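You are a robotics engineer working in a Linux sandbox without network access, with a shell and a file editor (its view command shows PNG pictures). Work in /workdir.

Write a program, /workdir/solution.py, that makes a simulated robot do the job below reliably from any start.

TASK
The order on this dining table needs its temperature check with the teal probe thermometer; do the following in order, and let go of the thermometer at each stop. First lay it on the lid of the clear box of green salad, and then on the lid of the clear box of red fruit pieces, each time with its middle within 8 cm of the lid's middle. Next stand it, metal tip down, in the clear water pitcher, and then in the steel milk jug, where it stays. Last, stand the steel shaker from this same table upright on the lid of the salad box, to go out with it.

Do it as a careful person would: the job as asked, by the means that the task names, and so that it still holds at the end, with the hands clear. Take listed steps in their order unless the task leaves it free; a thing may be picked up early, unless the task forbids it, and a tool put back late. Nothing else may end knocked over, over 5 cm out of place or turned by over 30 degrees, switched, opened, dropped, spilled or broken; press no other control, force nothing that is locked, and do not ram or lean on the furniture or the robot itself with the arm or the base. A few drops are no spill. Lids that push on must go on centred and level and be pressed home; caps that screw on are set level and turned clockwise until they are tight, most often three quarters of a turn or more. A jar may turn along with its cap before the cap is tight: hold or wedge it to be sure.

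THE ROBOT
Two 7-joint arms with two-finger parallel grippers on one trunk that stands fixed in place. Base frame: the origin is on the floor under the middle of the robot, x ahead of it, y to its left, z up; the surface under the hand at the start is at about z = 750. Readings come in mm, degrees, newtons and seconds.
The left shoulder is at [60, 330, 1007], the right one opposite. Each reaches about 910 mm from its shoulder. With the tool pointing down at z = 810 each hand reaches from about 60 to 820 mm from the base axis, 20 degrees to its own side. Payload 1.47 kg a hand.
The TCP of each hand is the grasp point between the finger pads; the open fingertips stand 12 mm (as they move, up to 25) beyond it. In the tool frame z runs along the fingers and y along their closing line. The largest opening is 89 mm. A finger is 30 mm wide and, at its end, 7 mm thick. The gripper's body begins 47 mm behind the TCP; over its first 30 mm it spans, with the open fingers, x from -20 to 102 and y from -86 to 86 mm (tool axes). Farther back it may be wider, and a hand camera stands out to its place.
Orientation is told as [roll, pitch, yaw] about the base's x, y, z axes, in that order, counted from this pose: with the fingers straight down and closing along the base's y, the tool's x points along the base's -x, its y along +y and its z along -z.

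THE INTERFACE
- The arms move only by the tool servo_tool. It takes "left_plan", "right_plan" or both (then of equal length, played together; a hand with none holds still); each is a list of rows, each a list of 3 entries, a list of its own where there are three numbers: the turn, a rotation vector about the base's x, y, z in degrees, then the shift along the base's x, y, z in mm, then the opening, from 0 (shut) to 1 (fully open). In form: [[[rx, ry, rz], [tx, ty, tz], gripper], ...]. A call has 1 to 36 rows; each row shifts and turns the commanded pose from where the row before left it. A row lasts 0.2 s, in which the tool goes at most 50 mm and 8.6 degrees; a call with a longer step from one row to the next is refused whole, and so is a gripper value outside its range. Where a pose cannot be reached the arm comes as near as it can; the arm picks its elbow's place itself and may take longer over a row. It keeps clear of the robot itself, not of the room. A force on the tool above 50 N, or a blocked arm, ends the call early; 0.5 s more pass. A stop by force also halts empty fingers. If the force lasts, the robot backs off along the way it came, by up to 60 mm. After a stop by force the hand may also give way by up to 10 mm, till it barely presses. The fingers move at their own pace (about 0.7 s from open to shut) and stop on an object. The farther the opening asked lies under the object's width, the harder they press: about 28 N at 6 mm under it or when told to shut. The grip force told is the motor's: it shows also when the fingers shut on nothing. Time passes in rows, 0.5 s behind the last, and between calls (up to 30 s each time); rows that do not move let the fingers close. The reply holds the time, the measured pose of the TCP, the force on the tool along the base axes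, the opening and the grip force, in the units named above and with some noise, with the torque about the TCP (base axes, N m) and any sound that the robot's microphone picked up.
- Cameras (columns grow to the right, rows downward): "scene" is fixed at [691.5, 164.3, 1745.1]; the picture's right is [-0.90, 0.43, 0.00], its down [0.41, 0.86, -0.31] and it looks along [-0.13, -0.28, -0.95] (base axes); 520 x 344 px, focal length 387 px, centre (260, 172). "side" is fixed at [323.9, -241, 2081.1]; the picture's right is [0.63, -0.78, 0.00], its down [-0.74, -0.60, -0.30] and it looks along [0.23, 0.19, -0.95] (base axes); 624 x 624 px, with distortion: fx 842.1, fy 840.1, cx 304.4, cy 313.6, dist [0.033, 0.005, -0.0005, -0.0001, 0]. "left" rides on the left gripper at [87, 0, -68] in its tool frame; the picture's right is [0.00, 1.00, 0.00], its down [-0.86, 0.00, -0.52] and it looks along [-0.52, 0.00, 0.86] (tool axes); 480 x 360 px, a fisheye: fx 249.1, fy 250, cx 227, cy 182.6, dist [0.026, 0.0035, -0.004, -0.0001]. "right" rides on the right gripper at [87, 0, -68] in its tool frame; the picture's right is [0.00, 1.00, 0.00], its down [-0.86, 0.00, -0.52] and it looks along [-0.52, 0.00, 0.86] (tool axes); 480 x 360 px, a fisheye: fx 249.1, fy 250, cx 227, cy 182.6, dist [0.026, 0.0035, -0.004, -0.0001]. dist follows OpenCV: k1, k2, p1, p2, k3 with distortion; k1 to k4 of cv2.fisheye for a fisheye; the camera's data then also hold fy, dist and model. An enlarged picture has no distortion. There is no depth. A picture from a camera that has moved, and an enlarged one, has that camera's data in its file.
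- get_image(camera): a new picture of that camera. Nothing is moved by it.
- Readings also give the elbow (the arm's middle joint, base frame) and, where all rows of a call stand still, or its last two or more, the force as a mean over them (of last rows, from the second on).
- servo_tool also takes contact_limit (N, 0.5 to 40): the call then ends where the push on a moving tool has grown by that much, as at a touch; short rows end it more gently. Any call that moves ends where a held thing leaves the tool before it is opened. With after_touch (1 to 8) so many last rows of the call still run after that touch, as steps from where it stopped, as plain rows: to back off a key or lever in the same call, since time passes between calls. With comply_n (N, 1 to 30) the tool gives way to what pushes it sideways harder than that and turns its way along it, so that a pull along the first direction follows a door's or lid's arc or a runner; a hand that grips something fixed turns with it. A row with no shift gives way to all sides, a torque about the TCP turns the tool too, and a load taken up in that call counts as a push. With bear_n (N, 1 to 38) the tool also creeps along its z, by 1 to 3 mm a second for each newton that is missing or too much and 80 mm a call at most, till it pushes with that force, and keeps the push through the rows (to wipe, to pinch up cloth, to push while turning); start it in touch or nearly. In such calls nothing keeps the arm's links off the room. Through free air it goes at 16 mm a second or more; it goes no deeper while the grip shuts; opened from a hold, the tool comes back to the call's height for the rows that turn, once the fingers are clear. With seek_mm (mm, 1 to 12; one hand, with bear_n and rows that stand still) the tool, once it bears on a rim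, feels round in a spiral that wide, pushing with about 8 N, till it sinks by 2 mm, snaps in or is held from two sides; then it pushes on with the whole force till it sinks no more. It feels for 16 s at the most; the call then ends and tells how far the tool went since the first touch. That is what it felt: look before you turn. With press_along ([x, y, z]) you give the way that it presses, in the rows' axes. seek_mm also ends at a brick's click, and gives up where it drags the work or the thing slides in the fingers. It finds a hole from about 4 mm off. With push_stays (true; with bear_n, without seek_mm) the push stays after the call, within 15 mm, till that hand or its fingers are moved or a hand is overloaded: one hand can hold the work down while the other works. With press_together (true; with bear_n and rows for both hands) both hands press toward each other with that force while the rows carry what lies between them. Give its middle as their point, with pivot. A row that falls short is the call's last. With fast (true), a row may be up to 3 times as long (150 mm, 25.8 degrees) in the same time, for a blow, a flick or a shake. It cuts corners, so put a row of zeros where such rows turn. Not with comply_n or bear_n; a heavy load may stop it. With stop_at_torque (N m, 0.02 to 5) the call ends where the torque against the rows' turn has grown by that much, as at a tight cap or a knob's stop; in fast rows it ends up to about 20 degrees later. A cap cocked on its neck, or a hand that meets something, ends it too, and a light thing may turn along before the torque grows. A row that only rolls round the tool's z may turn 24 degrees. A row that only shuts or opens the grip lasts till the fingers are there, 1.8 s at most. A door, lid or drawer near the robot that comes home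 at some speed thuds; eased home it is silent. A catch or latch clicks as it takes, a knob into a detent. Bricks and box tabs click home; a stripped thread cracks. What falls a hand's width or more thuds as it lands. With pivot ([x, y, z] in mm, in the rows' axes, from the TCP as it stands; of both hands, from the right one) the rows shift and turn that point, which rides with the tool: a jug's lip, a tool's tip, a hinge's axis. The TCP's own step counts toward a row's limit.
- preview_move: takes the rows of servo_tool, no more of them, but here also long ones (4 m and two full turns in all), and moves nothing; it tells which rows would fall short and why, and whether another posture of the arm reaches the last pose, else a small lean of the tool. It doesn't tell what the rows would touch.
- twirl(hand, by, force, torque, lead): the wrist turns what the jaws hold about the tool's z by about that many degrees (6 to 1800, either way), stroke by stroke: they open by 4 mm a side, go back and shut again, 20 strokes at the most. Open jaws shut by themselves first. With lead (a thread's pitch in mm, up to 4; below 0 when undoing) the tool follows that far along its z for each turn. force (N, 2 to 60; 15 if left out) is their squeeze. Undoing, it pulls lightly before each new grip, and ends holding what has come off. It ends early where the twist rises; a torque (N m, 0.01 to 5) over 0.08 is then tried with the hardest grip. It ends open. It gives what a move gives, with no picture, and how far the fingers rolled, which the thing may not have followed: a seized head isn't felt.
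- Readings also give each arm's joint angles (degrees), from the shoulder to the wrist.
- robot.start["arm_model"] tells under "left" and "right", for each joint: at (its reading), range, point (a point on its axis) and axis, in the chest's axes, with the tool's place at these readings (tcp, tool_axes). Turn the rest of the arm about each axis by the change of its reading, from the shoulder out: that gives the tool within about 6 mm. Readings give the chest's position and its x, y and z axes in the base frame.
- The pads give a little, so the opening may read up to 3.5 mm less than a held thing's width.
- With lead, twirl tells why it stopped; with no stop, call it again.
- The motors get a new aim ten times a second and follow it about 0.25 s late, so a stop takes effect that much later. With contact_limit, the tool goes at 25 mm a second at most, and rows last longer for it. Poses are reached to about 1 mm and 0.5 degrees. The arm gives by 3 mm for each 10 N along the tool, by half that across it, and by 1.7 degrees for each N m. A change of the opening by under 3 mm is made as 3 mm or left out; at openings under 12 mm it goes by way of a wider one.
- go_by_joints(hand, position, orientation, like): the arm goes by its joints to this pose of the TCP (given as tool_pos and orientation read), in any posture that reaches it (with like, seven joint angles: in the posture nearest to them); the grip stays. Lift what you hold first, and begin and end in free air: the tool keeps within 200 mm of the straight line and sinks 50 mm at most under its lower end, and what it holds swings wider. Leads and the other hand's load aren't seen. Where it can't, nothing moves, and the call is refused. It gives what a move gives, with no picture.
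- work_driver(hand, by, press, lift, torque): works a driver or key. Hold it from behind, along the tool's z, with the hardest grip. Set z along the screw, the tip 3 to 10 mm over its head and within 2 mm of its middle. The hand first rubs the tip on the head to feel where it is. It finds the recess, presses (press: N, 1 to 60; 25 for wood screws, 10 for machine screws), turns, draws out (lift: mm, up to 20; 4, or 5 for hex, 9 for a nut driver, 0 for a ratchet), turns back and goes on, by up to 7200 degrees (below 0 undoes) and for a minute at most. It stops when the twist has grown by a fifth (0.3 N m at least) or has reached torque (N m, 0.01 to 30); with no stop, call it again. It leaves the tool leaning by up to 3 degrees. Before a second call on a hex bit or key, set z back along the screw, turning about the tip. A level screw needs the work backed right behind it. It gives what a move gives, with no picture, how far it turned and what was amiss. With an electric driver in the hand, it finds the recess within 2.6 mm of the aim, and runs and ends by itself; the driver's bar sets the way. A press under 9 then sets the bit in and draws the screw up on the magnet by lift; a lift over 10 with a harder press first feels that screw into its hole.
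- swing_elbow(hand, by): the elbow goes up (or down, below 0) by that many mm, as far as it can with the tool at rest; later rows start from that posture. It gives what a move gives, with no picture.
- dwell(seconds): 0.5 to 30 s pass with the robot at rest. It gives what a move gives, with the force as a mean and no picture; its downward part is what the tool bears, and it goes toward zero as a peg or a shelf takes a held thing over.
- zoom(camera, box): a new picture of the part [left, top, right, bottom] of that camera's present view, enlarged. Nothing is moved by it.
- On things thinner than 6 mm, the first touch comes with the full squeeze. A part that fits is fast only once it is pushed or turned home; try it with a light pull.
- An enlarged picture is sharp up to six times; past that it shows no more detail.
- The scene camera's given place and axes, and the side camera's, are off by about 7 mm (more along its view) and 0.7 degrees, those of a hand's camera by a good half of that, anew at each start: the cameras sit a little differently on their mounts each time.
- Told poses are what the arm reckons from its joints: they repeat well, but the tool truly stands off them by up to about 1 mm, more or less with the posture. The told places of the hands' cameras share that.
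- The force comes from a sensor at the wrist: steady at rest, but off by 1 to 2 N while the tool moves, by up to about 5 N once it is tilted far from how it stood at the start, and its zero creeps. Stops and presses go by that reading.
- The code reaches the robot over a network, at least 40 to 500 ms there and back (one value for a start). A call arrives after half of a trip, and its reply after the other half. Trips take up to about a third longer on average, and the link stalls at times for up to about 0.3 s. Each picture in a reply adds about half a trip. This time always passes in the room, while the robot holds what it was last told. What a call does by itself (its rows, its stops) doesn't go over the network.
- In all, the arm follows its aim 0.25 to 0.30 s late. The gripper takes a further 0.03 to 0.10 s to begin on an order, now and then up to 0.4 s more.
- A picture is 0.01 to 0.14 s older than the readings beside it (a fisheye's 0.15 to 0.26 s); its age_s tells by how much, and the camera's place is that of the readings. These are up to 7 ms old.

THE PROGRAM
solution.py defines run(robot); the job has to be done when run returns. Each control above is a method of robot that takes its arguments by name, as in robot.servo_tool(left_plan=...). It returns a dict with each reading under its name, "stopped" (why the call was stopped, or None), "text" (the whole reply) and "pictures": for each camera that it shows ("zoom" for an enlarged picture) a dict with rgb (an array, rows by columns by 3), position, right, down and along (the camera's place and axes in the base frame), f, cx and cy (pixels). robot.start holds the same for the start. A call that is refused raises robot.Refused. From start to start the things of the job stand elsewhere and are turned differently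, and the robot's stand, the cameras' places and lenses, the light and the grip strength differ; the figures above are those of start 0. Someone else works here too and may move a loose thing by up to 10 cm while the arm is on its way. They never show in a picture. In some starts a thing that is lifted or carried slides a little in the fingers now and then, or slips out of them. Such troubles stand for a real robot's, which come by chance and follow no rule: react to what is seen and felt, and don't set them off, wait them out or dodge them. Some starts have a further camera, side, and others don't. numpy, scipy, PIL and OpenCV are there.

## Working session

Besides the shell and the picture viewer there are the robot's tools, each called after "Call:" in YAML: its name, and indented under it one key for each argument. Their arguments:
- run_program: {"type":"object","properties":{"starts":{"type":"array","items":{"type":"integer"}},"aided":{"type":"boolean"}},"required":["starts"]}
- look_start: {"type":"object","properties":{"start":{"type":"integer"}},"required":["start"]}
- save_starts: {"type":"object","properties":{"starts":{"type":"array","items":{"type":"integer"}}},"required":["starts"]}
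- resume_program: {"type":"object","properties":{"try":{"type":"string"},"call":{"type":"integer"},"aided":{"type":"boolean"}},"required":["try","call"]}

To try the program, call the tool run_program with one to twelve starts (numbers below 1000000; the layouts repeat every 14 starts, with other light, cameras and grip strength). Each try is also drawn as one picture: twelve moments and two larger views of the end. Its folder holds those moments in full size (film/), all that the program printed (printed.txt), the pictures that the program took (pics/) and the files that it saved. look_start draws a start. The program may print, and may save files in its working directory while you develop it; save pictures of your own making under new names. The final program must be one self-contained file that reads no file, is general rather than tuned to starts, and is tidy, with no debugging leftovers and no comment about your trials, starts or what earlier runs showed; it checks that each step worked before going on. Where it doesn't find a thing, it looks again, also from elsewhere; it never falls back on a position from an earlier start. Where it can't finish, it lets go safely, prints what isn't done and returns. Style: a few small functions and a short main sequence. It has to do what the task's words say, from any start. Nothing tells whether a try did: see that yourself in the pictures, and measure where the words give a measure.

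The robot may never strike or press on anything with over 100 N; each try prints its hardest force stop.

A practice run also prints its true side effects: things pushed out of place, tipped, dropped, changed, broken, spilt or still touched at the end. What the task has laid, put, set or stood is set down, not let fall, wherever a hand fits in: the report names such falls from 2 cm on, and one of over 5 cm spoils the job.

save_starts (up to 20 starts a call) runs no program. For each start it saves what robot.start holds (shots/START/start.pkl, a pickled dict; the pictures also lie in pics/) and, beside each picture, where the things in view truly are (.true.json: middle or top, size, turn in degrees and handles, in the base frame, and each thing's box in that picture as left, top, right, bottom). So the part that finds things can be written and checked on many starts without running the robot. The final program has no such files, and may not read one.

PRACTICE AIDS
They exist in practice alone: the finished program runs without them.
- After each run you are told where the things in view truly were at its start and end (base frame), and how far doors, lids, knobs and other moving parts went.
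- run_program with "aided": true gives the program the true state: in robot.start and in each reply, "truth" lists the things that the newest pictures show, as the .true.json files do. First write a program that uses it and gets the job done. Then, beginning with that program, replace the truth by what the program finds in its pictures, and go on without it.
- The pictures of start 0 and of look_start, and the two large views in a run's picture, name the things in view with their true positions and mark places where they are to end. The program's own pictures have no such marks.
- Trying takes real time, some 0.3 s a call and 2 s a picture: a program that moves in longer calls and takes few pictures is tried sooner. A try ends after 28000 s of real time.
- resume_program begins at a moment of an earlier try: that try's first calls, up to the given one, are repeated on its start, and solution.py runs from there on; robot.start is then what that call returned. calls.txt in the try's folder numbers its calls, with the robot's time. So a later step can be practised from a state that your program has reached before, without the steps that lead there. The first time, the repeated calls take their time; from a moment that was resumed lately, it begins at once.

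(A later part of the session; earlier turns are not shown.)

```bash
cd /workdir && cat main.py | sed -n 1,450p
```

```text
"""Temperature check of a table order: lay and stand the thermometer at four stops, then set the shaker on the salad.

A pose is (x, y, z, azimuth, tilt) in mm and degrees: its z axis leans by tilt from straight down toward the azimuth,
and its y axis stays level. The z axis runs along a hand's fingers, from the thermometer's grip to its tip, and down
through all other things. Their origins are the middle of the grip, of the shaker's cap, of a lid and of a rim.
"""
import cv2
import numpy as np
from scipy.spatial.transform import Rotation

THINGS = "salad box", "fruit box", "shaker", "water pitcher", "milk jug", "thermometer"
SALAD, FRUIT, SHAKER, PITCHER, JUG, PROBE = THINGS
ASIDE, EDGEWISE, TOPPLED = "table", "thermometer on its narrow side", "shaker on its side"
SHAPES = {name: [name] for name in (*THINGS, TOPPLED)} | {PROBE: [PROBE, EDGEWISE]}
STEPS = [(PROBE, SALAD), (PROBE, FRUIT), (PROBE, PITCHER), (PROBE, JUG), (SHAKER, SALAD)]

TABLE, LID = 750.0, 810.0
VESSEL = {PITCHER: (52.0, 60.0, 160.0), JUG: (51.0, 49.0, 150.0)}  # radius of foot, radius of rim, height
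TIP = 180.0  # from the middle of the thermometer's grip to its tip
REST = {PROBE: 10.0, EDGEWISE: 16.0, SHAKER: 109.0, TOPPLED: 32.0}  # height of the origin over what the thing rests on
WIDE = 88.9
OPEN = {PROBE: 54.0, SHAKER: WIDE}
HELD = {PROBE: (1.5, 37.0), SHAKER: (55.0, 69.0)}
LOAD = {PROBE: np.array([(0, 0, z, 17) for z in (-40, -15, 15, 40)] + [(0, 0, z, 4) for z in range(70, 181, 22)], float),
        SHAKER: np.array([(0, 0, 0, 33), (0, 0, 45, 33), (0, 0, 80, 40)], float)}  # as balls: x, y, z, radius

SIDE = {"left": 1, "right": -1}
REACH = 636.0  # from shoulder to wrist
STATION = (350, 450, 1120, -50, 62)  # hand poses are the left hand's; the right one mirrors them
LOOKOUTS = [[(400, 200, 1160, 0, 25), (650, 170, 1130, 0, 33), STATION],
            [(480, 320, 1150, -25, 35), (720, 260, 1110, -15, 40), (350, 150, 1170, 0, 15), STATION]]


class Trouble(Exception):
    """The job can't go on."""


# ---------------------------------------------------------------- poses

def unit(v):
    return v / (np.linalg.norm(v, axis=-1, keepdims=True) + 1e-9)


def grid(*ranges):
    return np.stack(np.meshgrid(*ranges, indexing="ij"), -1).reshape(-1, len(ranges)).astype(float)


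def heading(degrees):
    return np.stack([np.cos(np.radians(degrees)), np.sin(np.radians(degrees))], -1)


def wrap(degrees, middle=0.0):
    return (degrees - middle + 180) % 360 - 180 + middle


def apart(a, b):
    return np.linalg.norm(a[..., :2] - b[..., :2], axis=-1)


def axes(pose):
    (c, s), (ct, st) = (np.moveaxis(heading(pose[..., k]), -1, 0) for k in (3, 4))
    return np.stack([np.stack(v, -1) for v in ((ct * c, ct * s, st), (s, -c, 0 * c), (st * c, st * s, -ct))], -1)


def place_points(pose, local):
    return pose[..., None, :3] + local @ np.swapaxes(axes(pose), -1, -2)


def compose(pose, offset):
    offset = np.asarray(offset, float)
    return np.concatenate([pose[..., :3] + (axes(pose) @ offset[..., :3, None])[..., 0], pose[..., 3:] + offset[..., 3:]], -1)


def along(pose, distance):
    return compose(pose, [0, 0, distance, 0, 0])


def raised(pose, height):
    return pose + [0, 0, height, 0, 0]


def relative(pose, other):
    return np.array([*(other - pose)[:3] @ axes(pose), *(other - pose)[3:]])


def holding(thing, hold):
    """The pose of a hand that has the thing at the offset hold."""
    return compose(thing - [0, 0, 0, *hold[3:]], [*-hold[:3], 0, 0])


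def flipped(pose):
    """The same pose, rolled half a turn about its z axis."""
    return pose * [1, 1, 1, 1, -1] + [0, 0, 0, 180, 0]


def line(way, step):
    """Poses along the way, at most step mm and step / 4 degrees apart."""
    poses = [way[0]]
    for a, b in zip(way, way[1:]):
        length = max(np.linalg.norm((b - a)[:3]), 4 * np.linalg.norm((b - a)[3:]))
        poses += list(np.linspace(a, b, int(length / step) + 2)[1:])
    return np.array(poses)


def stands(pose):
    return np.abs(pose[..., 4]) < 65


def is_caught(pose):
    """Whether the thermometer is up at a vessel's rim with its tip off the bottom."""
    return pose[2] > LID + 40 and along(pose, TIP)[2] > TABLE + 25


# ---------------------------------------------------------------- seeing

def edge(a, b, count, face=(0, 0, 1), other=(0, 0, -1), rounding=0.0):
    """Rows of an outline: a point, its direction, the normals of the two faces that meet there, and their rounding."""
    a, b = np.array(a, float), np.array(b, float)
    return [[*(a + (b - a) * (i + 0.5) / count), *unit(b - a), *face, *other, rounding] for i in range(count)]


def polyline(corners, count):
    return [row for a, b in zip(corners, corners[1:]) for row in edge(a, b, count)]


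def ring(radius, depth, end=None):
    """A circle that shows all round, or one on a solid cylinder: round its top (end = -1), its side (0) or its foot (1)."""
    return [[radius * c, radius * s, depth, -s, c, 0, *((0, 0, 1, 0, 0, -1) if end is None else (c, s, 0, 0, 0, end)), 0]
            for c, s in heading(np.arange(0, 360, 15))]


def rod(a, b, radius, count):
    across = np.array([0, 1.0, 0])
    up = np.cross(unit(np.subtract(b, a)), across)
    return [row for i, j in grid([-1, 1], [-1, 1]) for row in edge(a, b, count, i * across, j * up, radius)]


def block(half, rounding, counts):
    half, e = np.subtract(half, rounding), np.eye(3)
    faces = [(k, i * e[k - 1], j * e[k - 2]) for k in range(3) for i, j in grid([-1, 1], [-1, 1])]
    return [row for k, a, b in faces for row in edge((a + b - e[k]) * half, (a + b + e[k]) * half, counts[k], a, b, rounding)]


def disc(radius, depth):
    return np.array(ring(radius, depth))[::2, :3]


FINGER = np.array([(15, 52.8, -22), (15, 51.8, 0), (15, 51.8, 11.8), (15, 44.6, 11.8), (-14, 44.5, 11.6), (-14, 44.5, -25)])
FINGERS = polyline(FINGER, 6) + polyline(FINGER * [1, -1, 1], 6)
STEM = rod((0, 0, 58), (0, 0, 176), 2, 8)
NECK = rod((0, 0, 60), (0, 0, 100), 2, 6)
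HANDLE = rod((62, 0, 19), (95, 0, 23), 8, 5) + rod((103.5, 0, 50), (103.5, 0, 100), 7.5, 4)
SQUARE = polyline([(53, 53, 7), (-53, 53, 7), (-53, -53, 7), (53, -53, 7), (53, 53, 7)], 8)
CONTENTS = grid([-27, 0, 27], [-27, 0, 27], [30])
CAP = ring(30.6, -14, -1) + ring(29.5, 6, 0)
BELLY = ring(33, 109, 1) + [row for z in range(30, 91, 10) for row in rod((0, 0, z - 5), (0, 0, z + 5), 21 + z / 6, 1)]
OUTLINE = {SALAD: SQUARE, FRUIT: SQUARE, SHAKER: CAP, TOPPLED: CAP + BELLY,
           PITCHER: ring(59, 11) + ring(58, 24) + ring(51, 101), JUG: ring(45.5, 3),
           PROBE: block((8.6, 15, 54.3), 5.5, (2, 4, 6)) + rod((0, 0, 58), (0, 0, 176), 2, 3),
           EDGEWISE: block((15, 8.6, 54.3), 5.5, (4, 2, 6)) + rod((0, 0, 58), (0, 0, 176), 2, 3)}
GRIP = np.linspace(-48, 48, 6)
# A colour with the points that show it, then a colour with the points that should not show it.
COLOURED = {SALAD: [("green", CONTENTS), ("green", disc(85, 30))], FRUIT: [("red", CONTENTS), ("green", CONTENTS)],
            SHAKER: [("dark", disc(23, -10)), ("dark", disc(42, -10))],
            TOPPLED: [("dark", disc(20, -5)), ("dark", grid([0], [-45, 45], [-50, -25, 0]))],
            PROBE: [("teal", grid([0], [-9, 9], GRIP)), ("teal", grid([0], [-26, 26], [-40, 0, 40]))],
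            EDGEWISE: [("teal", grid([-8, 8], [0], GRIP)), ("teal", grid([0], [-26, 26], [-40, 0, 40]))]}
SURE = {SALAD: 0.55, FRUIT: 0.55, SHAKER: 0.9, PITCHER: 1.7, JUG: 1.7, PROBE: 0.9}  # least evidence for a find
LIKELY = {SALAD: 0.17, FRUIT: 0.45, SHAKER: 0.9, PITCHER: 0.9, JUG: 1.2}  # and for a move, if the old place is bare


def blur(image, sigma):
    return cv2.GaussianBlur(image, (0, 0), sigma)


def ramp(value, low, high):
    return np.clip((value - low) / (high - low), 0, 1).astype(np.float32)


class View:
    """A picture with its camera, the directions of its edges and maps of the things' colours."""

    def __init__(self, picture, shift=np.zeros(3)):
        self.picture, self.frame = picture, np.array([picture[k] for k in ("right", "down", "along")], float)
        self.eye = picture["position"] + shift @ self.frame
        rgb = blur(picture["rgb"].astype(np.float32), 0.7)
        gx, gy = (cv2.Sobel(np.log(rgb + 25), -1, *order) for order in ((1, 0), (0, 1)))
        xx, yy, xy = (blur((a * b).sum(2), 0.7) for a, b in ((gx, gx), (gy, gy), (gx, gy)))
        self.edges = np.dstack([yy - xx, -2 * xy]) / (blur(xx + yy, 2) + 3 * np.median(xx + yy) + 1e-6)[..., None]
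        grey = rgb.mean(2)
        low, high = np.percentile(grey[grey < 245], [65, 95])
        r, g, b = np.moveaxis(rgb / np.median(rgb[(grey >= low) & (grey <= high)], 0), -1, 0)
        self.colours = {"teal": ramp((np.minimum(g, 1.15 * b) - r) / (g + 0.05), 0.12, 0.3),
                        "green": ramp((np.minimum(g, 3 * g - 2 * r) - b) / (g + 0.05), 0.15, 0.35),
                        "red": ramp((r - np.maximum(g, b)) / (r + 0.05), 0.15, 0.35), "dark": ramp(g, 0.7, 0.5)}

    def project(self, points):
        x, y, z = np.moveaxis(((points - self.eye) @ self.frame.T).astype(np.float32), -1, 0)
        p, r = self.picture, np.hypot(x, y) + 1e-6
        fisheye = p.get("model") == "fisheye"
        angle = np.arctan2(r, z) if fisheye else r / np.maximum(z, 1)
        terms = list(p.get("dist", []))[:4 if fisheye else 2]
        scale = angle * np.polyval(np.float32(terms[::-1] + [1]), angle * angle) / r
        return np.stack([p["cx"] + p["f"] * scale * x, p["cy"] + p.get("fy", p["f"]) * scale * y], -1).astype(np.float32)

    def edge_match(self, outline, poses):
        """How well the picture's edges follow the outline, for each of the poses."""
        points, runs, face, other, rounding = np.split(np.array(outline), [3, 6, 9, 12], 1)
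        rays = np.einsum("nji,nj->ni", axes(poses), self.eye - poses[:, :3])[:, None] - points
        shown = (np.einsum("nki,ki->nk", rays, face) > 0) != (np.einsum("nki,ki->nk", rays, other) > 0)
        if rounding.any():
            out = unit(np.cross(runs, rays))
            points = points + rounding * out * np.sign((out * (face + other)).sum(-1, keepdims=True))
        pixels = self.project(place_points(poses, points))
        a, b = np.moveaxis(unit(self.project(place_points(poses, points + runs)) - pixels), -1, 0)
        edges = cv2.remap(self.edges, pixels, None, cv2.INTER_LINEAR)
        return ((edges[..., 0] * (a * a - b * b) + edges[..., 1] * 2 * a * b) * shown).sum(1) / np.maximum(shown.sum(1), 1)

    def colour_match(self, shape, poses):
        share, wrong = (cv2.remap(self.colours[c], self.project(place_points(poses, points)), None, cv2.INTER_LINEAR).mean(1)
                        for c, points in COLOURED[shape])
        return np.maximum(share - 0.8 * wrong, 0)

    def match(self, shape, poses):
        edges = self.edge_match(OUTLINE[shape], poses)
        return self.colour_match(shape, poses) * (edges + 0.25) if shape in COLOURED else edges

    def stem_match(self, shape, poses):
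        """How well the thermometer's stem shows as a line with no edges beside it, as far as its grip is in view."""
        left, stem, right = (self.edge_match(STEM + NECK, compose(poses, [0, y, 0, 0, 0])) for y in (-7, 0, 7))
        return (stem - (left + right) / 2) * np.minimum(self.match(shape, poses), 0.6)


def total(views, measure, what, poses):
    """A measure of the poses, summed over the views."""
    poses = np.atleast_2d(poses)
    return np.concatenate([sum(measure(v, what, poses[i:i + 2000]) for v in views) for i in range(0, len(poses), 2000)])


def climb(score, spread, rounds=14, count=200):
    """The offset with the best score, found by drawing ever closer samples."""
    random = np.random.default_rng(0)
    mean, steps = np.zeros(len(spread)), np.diag(spread)
    for _ in range(rounds):
        tries = mean + random.standard_normal((count, len(steps))) @ steps
        best = tries[np.argsort(-score(tries))[:count // 10]]
        mean, steps = best.mean(0), (best - mean) / np.sqrt(len(best))
    return mean


def camera_shift(view, score, step):
    """How far a camera sits off its told place. score rates shifts of what it sees."""
    rate = lambda shifts: score(np.pad(-shifts @ view.frame, ((0, 0), (0, 2))))
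    shifts = step * grid(range(-13, 14), range(-13, 14), range(-18, 19, 2))
    start = shifts[np.argmax(rate(shifts))]
    return start + climb(lambda d: rate(start + d), [step, step, 2 * step])


def hand_camera_shift(pictures):
    """From the open fingers, which stay dark in the brightest of several pictures. The hand stands at pose zero."""
    ahead, right = unit(np.array([-0.5175, 0, -0.8557])), np.array([0, -1.0, 0])
    view = View(dict(pictures[0], rgb=np.max([p["rgb"] for p in pictures], 0), position=np.array([86.5, 0, 68]),
                     right=right, down=np.cross(ahead, right), along=ahead))
    return camera_shift(view, lambda moves: view.edge_match(FINGERS, moves), 1.0)


def scene_camera_shift(picture, world):
    view = View(picture)
    return camera_shift(view, lambda moves: sum(view.match(name, at + moves) for name, at in world.items()), 3.5)


def leaning_in(vessel, at):
    """Poses of a thermometer that leans on the rim, with its tip on the bottom or caught higher up on the far wall."""
    caught, radius = at * [1, 1, 1, 0, 0] + grid([0], [0], [6], range(0, 360, 10), range(40, 65, 6)), VESSEL[vessel][1] - 2
    caught[:, :2] -= radius * heading(caught[:, 3])
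    caught = compose(caught, np.outer(2 * radius / heading(caught[:, 4])[:, 1] - TIP, [0, 0, 1, 0, 0]))
    return np.vstack([spots(PROBE, vessel, at, 3)[:36], caught])


def guesses(name, world, span):
    """The poses in which a thing might rest: anywhere on the table, or within span of where it was."""
    step = 5 if name in (PITCHER, JUG, SHAKER) else 10
    xs, ys = range(230, 1020, step), range(-470, 471, step)
    near, tops = range(-50, 51, step), {n: at * [1, 1, 1, 0, 0] for n, at in world.items()}
    boxes, vessels, in_the_way = [b for b in (SALAD, FRUIT) if b in world], [v for v in VESSEL if v in world], []
    if name == PROBE:
        on_rim = grid(near, near, [REST[name]], range(0, 180, 20), [90])
        poses = np.vstack([grid(xs, ys, [TABLE + 10, TABLE + 40, LID + 10], range(0, 180, 20), [90])] +
                          [tops[v] + on_rim for v in vessels] + [leaning_in(v, world[v]) for v in vessels])
    elif name in (SHAKER, TOPPLED):
        turns = ([0], [0]) if name == SHAKER else (range(0, 360, 15), [90])
        on_lid, in_the_way = grid(near, near, [REST[name]], *turns), vessels
        poses = np.vstack([grid(xs, ys, [TABLE + REST[name]], *turns)] + [tops[b] + on_lid for b in boxes])
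    else:
        poses = grid(xs, ys, *(([TABLE + VESSEL[name][2]], [0]) if name in VESSEL else ([LID], [0, 30, 60])), [0])
        in_the_way = set(boxes + vessels) - {name}
    for other in in_the_way:
        poses = poses[apart(poses, world[other]) > 85]
    return poses[apart(poses, world[name]) < span] if span else poses


def grounded(pose):
    """A tilted thermometer's pose at the height where its lower end is on the table."""
    low = np.minimum(along(pose, TIP)[..., 2:3] - 5, along(pose, -50)[..., 2:3] - 10)
    return pose + (TABLE - low) * [0, 0, 1, 0, 0]


def refine(views, shape, pose, spread, settle=np.asarray):
    return settle(compose(pose, climb(lambda d: total(views, View.match, shape, settle(compose(pose, d))), spread)))


def fit_lying(views, shape, guess):
    """A thermometer near the guess: flat on the table, a lid or a rim, or leaning with one end on the table."""
    flat = refine(views, shape, raised(guess, REST[shape] - REST[PROBE]), [0, 5, 6, 10, 0])
    ends = [refine(views, shape, flat + [0, 0, 0, turn, 0], [0, 3, 3, 3, 0]) for turn in (0, 180)]
    flat = ends[np.argmax(total(views, View.stem_match, shape, ends))]
    leaning = refine(views, shape, flat, [8, 2, 4, 2, 10])
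    level, tilted = total(views, View.match, shape, [flat, leaning])
    if abs(leaning[4] - 90) > 9 and abs(leaning - grounded(leaning))[2] < 12 and tilted > 1.3 * level:
        return leaning
    support = guess[2] - REST[PROBE] if guess[2] > LID else TABLE
    return refine(views, shape, raised(flat, support + REST[shape] - flat[2]), [0, 2, 2, 1, 0])


def fit(views, shape, guess):
    """The pose near the guess that suits the views best."""
    if shape in VESSEL:
        turned = refine(views, shape, guess, [3, 3, 0, 0, 0]) + grid([0], [0], [0], range(0, 360, 2), [0])
        return turned[np.argmax(total(views, View.edge_match, HANDLE, turned))]
    if shape == TOPPLED:
        return refine(views, shape, guess, [0, 6, 6, 10, 0])
    if shape not in SHAPES[PROBE]:
        return refine(views, shape, guess, [6, 6, 0, 0 if shape == SHAKER else 15, 0])
    if not stands(guess):
        return fit_lying(views, shape, guess)
    if is_caught(guess):
        return refine(views, shape, refine(views, shape, guess, [5, 6, 6, 8, 4]), [2, 2, 2, 2, 2])
    return refine(views, shape, refine(views, shape, guess, [4, 6, 0, 8, 2], grounded), [2, 2, 0, 2, 1], grounded)


def find(views, name, world, span=None, least=SURE):
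    """The pose of a thing, or None if the views don't show it well enough."""
    poses, best, evidence = guesses(name, world, span), None, least[name]
    if name in COLOURED:
        colour = total(views, View.colour_match, name, poses)
        poses = poses[np.argsort(colour)[-2000:]]
    scores = np.max([total(views, View.match, shape, poses) for shape in SHAPES[name]], 0)
    for favour in (0, 0, 0, 0, 0.6):  # in the last round for upright poses, which a vessel half hides
        guess = poses[np.argmax(scores + favour * stands(poses))]
        scores[np.linalg.norm((poses - guess) * [1, 1, 1, 0, 1], axis=1) < 25] = -1
        for shape in SHAPES[name]:
            pose = fit(views, shape, guess)
            unusual = name == PROBE and (is_caught(guess) or not stands(guess) and pose[4] != 90)
            score = total(views, View.match, shape, pose)[0] * (0.8 if unusual else 1)
            if score > evidence:
                best, evidence = pose, score
    if best is None and name == SHAKER and least is SURE:
        return find(views, TOPPLED, world, None, {TOPPLED: 0.8 * np.sqrt(len(views))})
    return best


# ---------------------------------------------------------------- planning

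def fingertip(width):
    """How far the fingers reach past the grasp point at this opening."""
    return 25 - 13 * ((width - 15) / 74) ** 2


def hand_balls(width):
    t, y = fingertip(width), width / 2
    pair = [(x, y + 5, t - 6, 7) for x in (-9, 9)] + [(x, y + 7, t - z, 8) for x in (-8, 8) for z in (18, 32)]
    pair += [(0, y + 10, t - 46, 16), (0, 41 + 0.37 * width, t - 74, 13), (0, 27, -72, 28), (0, 22, -110, 35), (0, 15, -148, 40)]
    single = [(0, 0, -190, 45), (0, 0, -235, 48), (-45, 0, -103, 25), (95, 0, -84, 20), (62, 0, -108, 12)]
    return np.array(pair + [(x, -y, z, r) for x, y, z, r in pair] + single, float)


def posts(world, skip):
    """The things as upright cones: x, y, radius at the foot, radius at the top, height of the top."""
    cones = []
    for name, at in world.items():
        if name in skip:
            continue
        if name in VESSEL:
            cones.append((*at[:2], 58 if name == JUG else VESSEL[name][0], VESSEL[name][1], at[2]))
            cones += [(*(at[:2] + d * heading(at[3])), 14, 14, at[2] - 8) for d in (75, 102)]
        elif name in LOAD:
            cones += [(*p[:2], r, r, p[2] + min(r, 22)) for p, r in zip(place_points(at, LOAD[name][:, :3]), LOAD[name][:, 3])]
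        else:
            cones += [(*at[:2], 55, 55, LID)] + [(*(at[:2] + 56 * heading(at[3] + a)), 18, 18, LID) for a in (45, 135, 225, 315)]
    return np.array(cones)


def gap(points, radii, cones):
    """The least room between a set of balls and the cones."""
    x, y, foot, rim, top = cones.T
    p = points[..., None, :]
    out = np.hypot(p[..., 0] - x, p[..., 1] - y) - foot - (rim - foot) * np.clip((p[..., 2] - TABLE) / (top - TABLE), 0, 1)
    up = p[..., 2] - top
    distance = np.hypot(np.maximum(out, 0), np.maximum(up, 0)) + np.minimum(np.maximum(out, up), 0)
    return (distance.min(-1) - radii).min(-1)


def hand_gap(hand, pose, width, cones):
    balls = hand_balls(width)
    return np.minimum(gap(place_points(pose, balls[:, :3]), balls[:, 3], cones), gap(wrist(hand, pose)[..., None, :], 58, cones))


def load_gap(name, pose, cones):
    return gap(place_points(pose, LOAD[name][:, :3]), LOAD[name][:, 3], cones)


def shoulder(hand):
    return np.array([60.0, 330.0 * SIDE[hand], 1007.0])


def bearing(hand, pose):
    out = pose[..., :2] - shoulder(hand)[:2]
    return np.degrees(np.arctan2(out[..., 1], out[..., 0]))


def unwound(hand, pose):
    """The pose with the azimuth that twists the wrist least."""
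    return np.array([*pose[:3], wrap(pose[3], bearing(hand, pose)), pose[4]])


def mirrored(hand, pose):
    return np.array(pose, float) * [1, SIDE[hand], 1, SIDE[hand], 1]


def wrist(hand, pose):
    z, flange = axes(pose)[..., 2], along(pose, -247)[..., :3]
    out = flange - shoulder(hand)
    return flange - 76 * unit(out - z * (out * z).sum(-1, keepdims=True))


def stretch(hand, pose):
    return np.linalg.norm(wrist(hand, pose) - shoulder(hand), axis=-1)


def overhead(hand, pose, z):
    """The pose raised to z if it is lower, and drawn in as far as the arm's length asks."""
    options = raised(pose, max(z - pose[2], 0)) - np.outer(np.arange(0, 400, 10), [*heading(bearing(hand, pose)), 0, 0, 0])
    return options[np.argmax(stretch(hand, options) <= max(REACH - 20, stretch(hand, pose) + 0.1))]


def merit(hand, pose, room):
    """How good a pose is for the arm, given the room around the hand; -inf where it won't do."""
    reach, twist, tilt = stretch(hand, pose), np.abs(wrap(pose[..., 3] - bearing(hand, pose))), pose[..., 4]
    score = (np.minimum(room, 40) + 2 * np.minimum(room, 15) - 0.6 * np.maximum(reach - 580, 0)
             - 0.2 * np.maximum(300 - reach, 0) - 0.0015 * twist ** 2 - 0.01 * (tilt - 15) ** 2)
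```

```bash
cd /workdir && cat main.py | sed -n 450,900p
```

```text
             - 0.2 * np.maximum(300 - reach, 0) - 0.0015 * twist ** 2 - 0.01 * (tilt - 15) ** 2)
    return np.where((room > 2) & (reach > 190) & (reach < REACH) & (twist < 160) & (tilt > -31) & (tilt < 61), score, -np.inf)


def grasps(name, at):
    """Ways to take a thing: its pose, rolled to suit the hand, the hand's pose, and a bonus."""
    if name == SHAKER and stands(at):
        for yaw, tilt in grid(range(0, 360, 15), range(0, 61, 10)):
            yield np.array([*at[:3], yaw, 0]), along(np.array([*at[:3], yaw, tilt]), -2), 0
        return
    for thing in (at, flipped(at)):
        if name == SHAKER:
            for tilt in range(-30, 61, 15):
                yield thing, np.array([*thing[:4], tilt]), 0
        elif stands(at):
            for turn in range(-90, 91, 10):
                yield thing, along(compose(thing, [0, 0, -38, 0, turn]), -12), -0.2 * abs(turn) - 60 * (abs(turn) > 30)
        else:
            for tilt, offset in grid(range(-10, 51, 5), [-38, -25, -10, 10, 25, 40, 48, 80, 105, 130, 160]):
                (c, s), spot, by_stem = heading(tilt), along(thing, offset), offset > 55
                rise = fingertip(32) * c + 15 * abs(s) - 7
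                x, y = spot[:2] - 0.5 * (rise - 3) * s / c * heading(thing[3])
                yield thing, np.array([x, y, spot[2] + rise, thing[3], tilt]), -0.1 * abs(offset - 5) - 200 * by_stem


def spots(name, target, at, margin=18):
    """The poses in which a thing can be left at the target. In a vessel the tip keeps a margin from the wall."""
    poses = at * [1, 1, 1, 0, 0] + grid([0], [0], [REST[name]], range(0, 360, 10), [0])
    if name == SHAKER:
        return np.vstack([poses, poses + [0, 0, REST[TOPPLED] - REST[SHAKER], 0, 90]]) if target == ASIDE else poses
    if target in VESSEL:
        foot, rim, height = VESSEL[target]
        span, rise = foot - margin + rim - 9, height - 6
        poses[:, :2] += (foot - margin) * heading(poses[:, 3])
        poses[:, 2], poses[:, 4] = TABLE + 5, np.degrees(np.arctan2(span, rise) - np.arcsin(10 / np.hypot(span, rise)))
    poses = along(poses, -TIP) if target in VESSEL else along(poses + [0, 0, 0, 0, 90], -20)
    return np.vstack([poses, flipped(poses)])


def clear_shift(name, pose):
    """The straight way from where a thing rests to free air."""
    z = axes(pose)[..., 2]
    out = np.concatenate([-90 * z[..., :2], np.broadcast_to([182.0, 0, 0], z.shape)], -1)
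    return np.where((name == PROBE) & stands(pose)[..., None], out, [0, 0, 45.0, 0, 0])


def approach(hand, grip):
    ready = along(grip, -90)
    return [overhead(hand, ready, 1000), ready, grip]


def free_places(world, name):
    """Some open places on the table, between the other things."""
    others = np.array([at for n, at in world.items() if n != name])
    places = np.random.default_rng(0).dirichlet(np.full(len(others), 0.5), 60) @ others * [1, 1, 0, 0, 0] + [0, 0, TABLE, 0, 0]
    return places[np.argsort(-gap(places[:, None, :3], 0, posts(world, [name])))[:12]]


def placings(world, hand, name, target, hold):
    """The spots at the target, with their scores for a hand that has the thing at the offset hold."""
    if target == ASIDE:
        goals = np.vstack([spots(name, target, place)[::3] for place in free_places(world, name)])
    else:
        goals = spots(name, target, world[target])
    ends, cones = holding(goals, hold), posts(world, [name] if target in VESSEL else [name, target])
    room = np.min([hand_gap(hand, p, OPEN[name], cones) for p in (ends, along(ends, -60))], 0)
    score = merit(hand, ends, np.minimum(room, load_gap(name, goals, posts(world, [name, target])) + 10))
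    score[stretch(hand, ends + clear_shift(name, goals)) > REACH] = -np.inf
    ahead = np.where(goals[:, 4:] < 0, flipped(goals), goals)
    if target in VESSEL:  # lean it so that the grip stands over the middle of the table
        inward = np.mean(list(world.values()), 0)[:2] - world[target][:2]
        score += 15 * (goals[:, 4] > 0) - 0.04 * heading(ahead[:, 3]) @ inward
    elif name == PROBE and target != SALAD:  # lay it so that it can next be taken by its end and stood up
        near, again = "left" if world[PITCHER][1] > 0 else "right", compose(ahead, [21, 0, -47, 0, -45])
        score += 0.7 * np.maximum(merit(near, again, hand_gap(near, again, OPEN[name], cones)), -50)
    elif target == ASIDE:  # stand the shaker up, or lay it so that it can be stood up next
        again = goals - [0, 0, 0, 0, 30]
        score += np.where(stands(goals), 100, np.maximum(merit(hand, again, hand_gap(hand, again, OPEN[name], cones)), -50))
    return goals, score


def plans(world, name, target):
    """The grasps from which the thing can be put at the target, best first: hand, hand's pose, hold."""
    at, found = world[name], []
    cones = posts(world, [name] + [n for n, top in world.items() if not stands(at) and apart(top, at) < 70 and at[2] > top[2]])
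    for hand in SIDE:
        for thing, grip, bonus in grasps(name, at):
            hold, grip = relative(grip, thing), unwound(hand, grip)
            way = line(approach(hand, grip) + [grip + clear_shift(name, thing)], 30)
            score = bonus + merit(hand, grip, hand_gap(hand, way, OPEN[name], cones).min())
            if np.isfinite(score) and stretch(hand, way).max() < REACH:
                found.append((score + placings(world, hand, name, target, hold)[1].max(), hand, grip, hold))
    return [plan[1:] for plan in sorted(found, key=lambda plan: -plan[0]) if np.isfinite(plan[0])]


def carry_way(world, hand, name, hold, start, hover):
    """The lowest way from start to hover that keeps hand and load clear, else the least tight one, or None."""
    cones = np.vstack([posts(world, [name]), [600, 0, 2000, 2000, TABLE + 1]])
    best, least_lack = None, 12
    for turn_late, up, down in sorted(np.ndindex(2, 9, 9), key=lambda k: (k[0], sum(k))):
        first, last = overhead(hand, start, start[2] + 25 * up), overhead(hand, hover, hover[2] + 25 * down)
        way = [start, first] + [np.array([*last[:3], *first[3:]])] * turn_late + [last, hover]
        path = line(way, 12)
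        room = np.minimum(hand_gap(hand, path, 60, cones), load_gap(name, compose(path, hold), cones))
        need = np.min([room[k] - 3 + 0.2 * apart(path, path[k]) for k in (0, -1)], 0)
        lack = max(np.max(np.minimum(need, 25) - room), 0)
        if lack < least_lack and stretch(hand, path).max() < REACH + 2:
            best, least_lack = way[1:], lack
    return best


def is_placed(world, name, target):
    at, place = world[name], world[target]
    if target in VESSEL:
        return stands(at) and apart(along(at, TIP), place) < 65 and not is_caught(at)
    level = abs(at[2] - LID - REST[name]) < 10 and abs(at[4] - (90 if name == PROBE else 0)) < 10
    return level and (apart(along(at, 62.5), place) < 65 if name == PROBE else apart(at, place) < 25)


# ---------------------------------------------------------------- moving

class Rig:
    """The robot's arms and cameras, in terms of poses and views."""

    def __init__(self, robot):
        self.robot, self.state = robot, robot.start
        self.opening = {hand: 1.0 for hand in SIDE}
        self.shifts = {}

    def picture(self, camera):
        return self.robot.get_image(camera=camera)["pictures"][camera]

    def view(self, camera):
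        return View(self.picture(camera), self.shifts[camera])

    def look(self):
        return [self.view(camera) for camera in self.shifts]

    def rotation(self, hand):
        return Rotation.from_euler("xyz", self.state[hand + "_orientation"], degrees=True).as_matrix() * [-1, 1, -1]

    def pose(self, hand):
        r = self.rotation(hand)
        yaw = np.degrees(np.arctan2(r[0, 1], -r[1, 1]))
        tilt = np.degrees(np.arctan2(r[:2, 2] @ heading(yaw), -r[2, 2]))
        return unwound(hand, np.array([*self.state[hand + "_tool_pos"], yaw, tilt]))

    def is_at(self, hand, pose, slack=4):
        return np.abs(unwound(hand, pose) - self.pose(hand)).max() < slack

    def holds(self, hand, name):
        return HELD[name][0] < self.state[hand + "_width"] < HELD[name][1] and "left the tool" not in str(self.state["stopped"])

    def rows(self, hand, way, step):
        path = line([self.pose(hand)] + [unwound(hand, pose) for pose in way], step)
        frames = np.array([self.rotation(hand), *axes(path[1:])])
        turns = Rotation.from_matrix(frames[1:] @ np.swapaxes(frames[:-1], 1, 2)).as_rotvec(degrees=True)
        return [[turn.tolist(), shift.tolist(), self.opening[hand]] for turn, shift in zip(turns, np.diff(path[:, :3], axis=0))]

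    def reaches(self, hand, *way):
        rows = next(r for r in (self.rows(hand, way, step) for step in (30, 45, 70, 110, 200)) if len(r) <= 36)
        return "fall short" not in self.robot.preview_move(**{hand + "_plan": rows})["text"]

    def move(self, hand, *way, step=25, touch=None):
        """Go along the way, with touch only till the push grows by that many newtons. Tells whether the hand arrived."""
        rows = self.rows(hand, way, min(step, 10) if touch else step)
        for i in range(0, len(rows), 36):
            self.state = self.robot.servo_tool(**{hand + "_plan": rows[i:i + 36]}, **({"contact_limit": touch} if touch else {}))
            if self.state["stopped"]:
                return False
        return self.is_at(hand, way[-1])

    def attempt(self, control, **arguments):
        try:
            self.state = control(**arguments)
        except self.robot.Refused:
            return False
        return True

    def fly(self, hand, pose):
        """Bring an empty hand to the pose, high over everything and in the arm's plain posture."""
        now, high = self.pose(hand), unwound(hand, overhead(hand, pose, 1100))
        if self.is_at(hand, pose):
            return True
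        if now[2] < 1070:
            self.move(hand, overhead(hand, now, 1000), overhead(hand, now, 1100))
        side = float(bearing(hand, high))
        angles = Rotation.from_matrix(axes(high) * [-1, 1, -1]).as_euler("xyz", degrees=True)
        self.attempt(self.robot.go_by_joints, hand=hand, position=high[:3].tolist(), orientation=angles.tolist(),
                     like=[-SIDE[hand] * side, 0, 0, 100, 0, 60, side - float(high[3])])
        return self.is_at(hand, pose) or self.reaches(hand, high, pose) and self.move(hand, high, pose)

    def park(self, hand):
        self.fly(hand, mirrored(hand, STATION))

    def raise_elbow(self, hand):
        return self.attempt(self.robot.swing_elbow, hand=hand, by=250)

    def jaws(self, hand, width):
        self.opening[hand] = width / WIDE
        self.state = self.robot.servo_tool(**{hand + "_plan": [[[0, 0, 0], [0, 0, 0], self.opening[hand]]]})

    def back_off(self, hand):
        self.move(hand, along(self.pose(hand), -90), touch=8)

    def let_go(self, hand, name):
        self.jaws(hand, OPEN[name])
        self.back_off(hand)

    def set_down(self, hand, name):
        """Lower the thing straight down till it touches, and leave it there."""
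        self.move(hand, raised(self.pose(hand), -400), touch=4)
        self.let_go(hand, name)


# ---------------------------------------------------------------- the job

def survey(rig, world, wanted):
    """Look over the table and note where the things are; look again from elsewhere if a wanted one doesn't show."""
    for hand in SIDE:
        rig.jaws(hand, WIDE)
    for lookouts in LOOKOUTS:
        pictures = {hand: [] for hand in SIDE}
        for pose in lookouts:
            for hand in SIDE:
                rig.fly(hand, mirrored(hand, pose))
            for hand in SIDE:
                pictures[hand].append(rig.picture(hand))
        rig.shifts = rig.shifts or {hand: hand_camera_shift(pictures[hand]) for hand in SIDE}
        views = [View(picture, rig.shifts[hand]) for hand in SIDE for picture in pictures[hand]]
        for name in THINGS:
            at = find(views, name, world)
            if at is not None:
                world[name], wanted = at, wanted - {name}
        if not wanted:
            rig.shifts["scene"] = scene_camera_shift(rig.picture("scene"), world)
            return
    raise Trouble("I can't find the " + " and the ".join(sorted(wanted)))


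def note_moves(views, world, skip):
    """Note the things that show clearly in another place than before. Tells whether there were any."""
    moved, slack = False, grid(range(-4, 5, 2), range(-4, 5, 2), [0], [-4, 0, 4], [0])
    for name in [n for n in LIKELY if n != skip]:
        at = find(views, name, world, 130, LIKELY)
        if at is not None and apart(at, world[name]) > 12:
            new, old = (total(views, View.edge_match, OUTLINE[name], pose + slack).max() for pose in (at, world[name]))
            if new > 1.6 * old:
                world[name], moved = at, True
    return moved


def seek(rig, world, name):
    """Find a thing anew: from where the hands are, or else by a survey."""
    views = rig.look()
    note_moves(views, world, name)
    at = find(views, name, world)
    if at is None:
        survey(rig, world, {name})
    else:
        world[name] = at


def go_to_grasp(rig, world, name, target, spent):
    """Bring a hand over the thing for the best grasp that is within reach and unlike the spent ones."""
    for hand, grip, hold in plans(world, name, target):
        if len(spent) > 30 or any(hand == h and np.abs(grip - g).max() < 9 for h, g in spent):
            continue
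        rig.park("left" if hand == "right" else "right")
        above, ready, _ = approach(hand, grip)
        lifted = grip + clear_shift(name, world[name])
        if (rig.is_at(hand, ready, 25) or rig.fly(hand, above)) and rig.reaches(hand, ready, grip, lifted):
            return hand, grip, hold
        spent.append((hand, grip))
    return None


def is_still_at(view, name, at):
    """Whether the hand's own camera shows the thing where it is about to be gripped."""
    for shape in SHAPES[TOPPLED if name == SHAKER and not stands(at) else name]:
        offset = climb(lambda d: view.edge_match(OUTLINE[shape], compose(at, d)), [2, 2, 2, 0, 0])
        now = compose(at, offset)[None]
        if np.linalg.norm(offset) < 8 and view.edge_match(OUTLINE[shape], now) > 0.6 and view.colour_match(shape, now) > 0.15:
            return True
    return False


def pick_up(rig, world, name, hand, grip, hold):
    """Take the thing, looking on the way whether it is still there. Tells whether the hand has it."""
    rig.jaws(hand, OPEN[name])
    if not rig.move(hand, along(grip, -90), touch=6):
        rig.back_off(hand)
        return False
    views = rig.look()
    planned, seen = compose(grip, hold), find(views, name, world, 150)
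    if note_moves(views, world, name) or seen is None or np.linalg.norm((seen - planned)[:3]) > 12:
        return False
    world[name], seen = seen, flipped(seen) if planned[4] < 0 else seen.copy()
    seen[3] = planned[3] if name == SHAKER and stands(seen) else wrap(seen[3], planned[3])
    if np.abs(seen - planned)[3:].max() > 10:
        return False
    grip, out_of_sight = holding(seen, hold), np.linalg.norm(hold[:3]) > 70
    if rig.move(hand, along(grip, -60), grip, touch=5) and (out_of_sight or is_still_at(rig.view(hand), name, seen)):
        rig.jaws(hand, 0)
        if rig.holds(hand, name):
            rig.move(hand, grip + clear_shift(name, seen), step=15)
        if rig.holds(hand, name):
            return True
    rig.let_go(hand, name)
    return False


def carry(rig, world, hand, name, hold, goals):
    """Carry the thing to just over the first of the goals that the arm can reach, and return that goal."""
    for goal in goals:
        end = unwound(hand, holding(goal, hold))
        way = carry_way(world, hand, name, hold, rig.pose(hand), end + clear_shift(name, goal))
        if way and (rig.reaches(hand, *way, end) or rig.raise_elbow(hand) and rig.reaches(hand, *way, end)):
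            return goal if rig.holds(hand, name) and rig.move(hand, *way) else None
    return None


def lower(rig, hand, name, hold, goal):
    """Lower the thing till it touches. Tells whether that was at the goal; if not, it is lifted again."""
    end = holding(goal, hold)
    hover = end + clear_shift(name, goal)
    early = 15 if name == PROBE and stands(goal) else 42  # a thing may hang lower than planned, or meet a vessel's rim
    rig.move(hand, hover, raised(end, 45), raised(end, 9), touch=4)
    if rig.holds(hand, name) and rig.pose(hand)[2] < end[2] + early:
        rig.move(hand, end, raised(end, -12), step=1.5, touch=3)
        if rig.state["stopped"] and rig.holds(hand, name):
            return True
    rig.move(hand, hover, touch=15)
    return False


def seen_hold(rig, views, hand, name, hold):
    """How the thing sits in the hand: near to how it was taken, unless it has clearly slid."""
    pose, shape = rig.pose(hand), name if rig.state[hand + "_width"] > 26 else EDGEWISE
    tail, swing = (STEM, 12) if name == PROBE else (BELLY, 60)

    def score(holds):
        poses = compose(pose, np.atleast_2d(holds))
        return sum(view.match(shape, poses) + view.edge_match(tail, poses).clip(0) / 2 for view in views)

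    holds = hold + grid(range(-12, 13, 4), [0], range(-12, 13, 4), [0], range(-swing, swing + 1, 4))
    same, slid = (start + climb(lambda d: score(start + d) - 0.006 * (d * d).sum(1), [2, 1, 2, 1, 2])
                  for start in (hold, holds[np.argmax(score(holds))]))
    seen = slid if score(slid) > 1.15 * score(same) else same
    return hold if name == SHAKER and abs(seen[4] - hold[4]) < 8 else seen


def put_down(rig, world, name, target, hand, grip, hold):
    """Set the held thing down at the target, or failing that where it was. Tells whether it was left at the target."""
    origin, taken, missed = compose(grip, hold), hold, []
    for back in [False] * 6 + [True] * 2:
        goals, scores = placings(world, hand, name, target, hold)
        goals = [goals[k] for k in np.argsort(-scores) if np.isfinite(scores[k])]
        goals = [g for g in goals if all(abs(wrap(g[3] - m[3])) > 25 for m in missed)][:12:2]
        goal = carry(rig, world, hand, name, hold, [origin] if back else goals)
        if goal is not None and not back:
            views, planned = rig.look(), hold
            hold = seen_hold(rig, views, hand, name, taken) if stands(goal) else hold
            if note_moves(views, world, name) or np.abs(hold - planned).max() > 5:
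                continue
        if goal is not None and lower(rig, hand, name, hold, goal):
            world[name] = flipped(goal) if goal[4] < 0 else goal
            rig.let_go(hand, name)
            return not back
        missed += goals[:1] if goal is None else [goal]
        rig.state = rig.robot.dwell(seconds=1.5)
        if not rig.holds(hand, name):
            rig.let_go(hand, name)
            return False
    rig.set_down(hand, name)
    return False


def transfer(rig, world, name, target):
    """Put a thing at the target. If no grasp leads there, it is first left where it can be taken in a better way."""
    spent, dead_ends = [], 0
    for attempt in range(1, 16):
        for stop in [target] + [PITCHER] * (target == JUG) + [ASIDE]:
            plan = go_to_grasp(rig, world, name, stop, spent)
            if plan:
                break
        if plan:
            put = pick_up(rig, world, name, *plan) and put_down(rig, world, name, stop, *plan)
            seek(rig, world, name)
            if put and is_placed(world, name, target):
                return
            spent.append(plan[:2])
        else:
            spent, dead_ends = [], dead_ends + 1
        if dead_ends > 2:
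            raise Trouble(f"I can't get hold of the {name} where it is")
        if not plan or attempt % 4 == 0:
            survey(rig, world, {name})
    raise Trouble(f"the {name} doesn't stay at the {target}")


def confirm(rig, world, name, target):
    """See with the hands clear that a thing is still at its target, and put it back if it isn't."""
    for hand in SIDE:
        rig.park(hand)
    seek(rig, world, name)
    if not is_placed(world, name, target):
        transfer(rig, world, name, target)


def clear_hands(rig):
    """Set down whatever is still held and bring both hands away from the table."""
    for hand in SIDE:
        for name in HELD:
            if rig.opening[hand] == 0 and rig.holds(hand, name):
                rig.set_down(hand, name)
        rig.park(hand)


def run(robot):
    rig, world = Rig(robot), {}
    left = STEPS
    try:
        survey(rig, world, set(THINGS))
        for done, (name, target) in enumerate(STEPS):
            left = STEPS[done:]
            transfer(rig, world, name, target)
        for name, target in STEPS[-2:]:
            left = [(name, target)]
            confirm(rig, world, name, target)
    except (Trouble, robot.Refused) as trouble:
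        print(f"Stopped: {trouble}. Not done: " + ", ".join(f"{name} to the {target}" for name, target in left))
    finally:
        clear_hands(rig)
```

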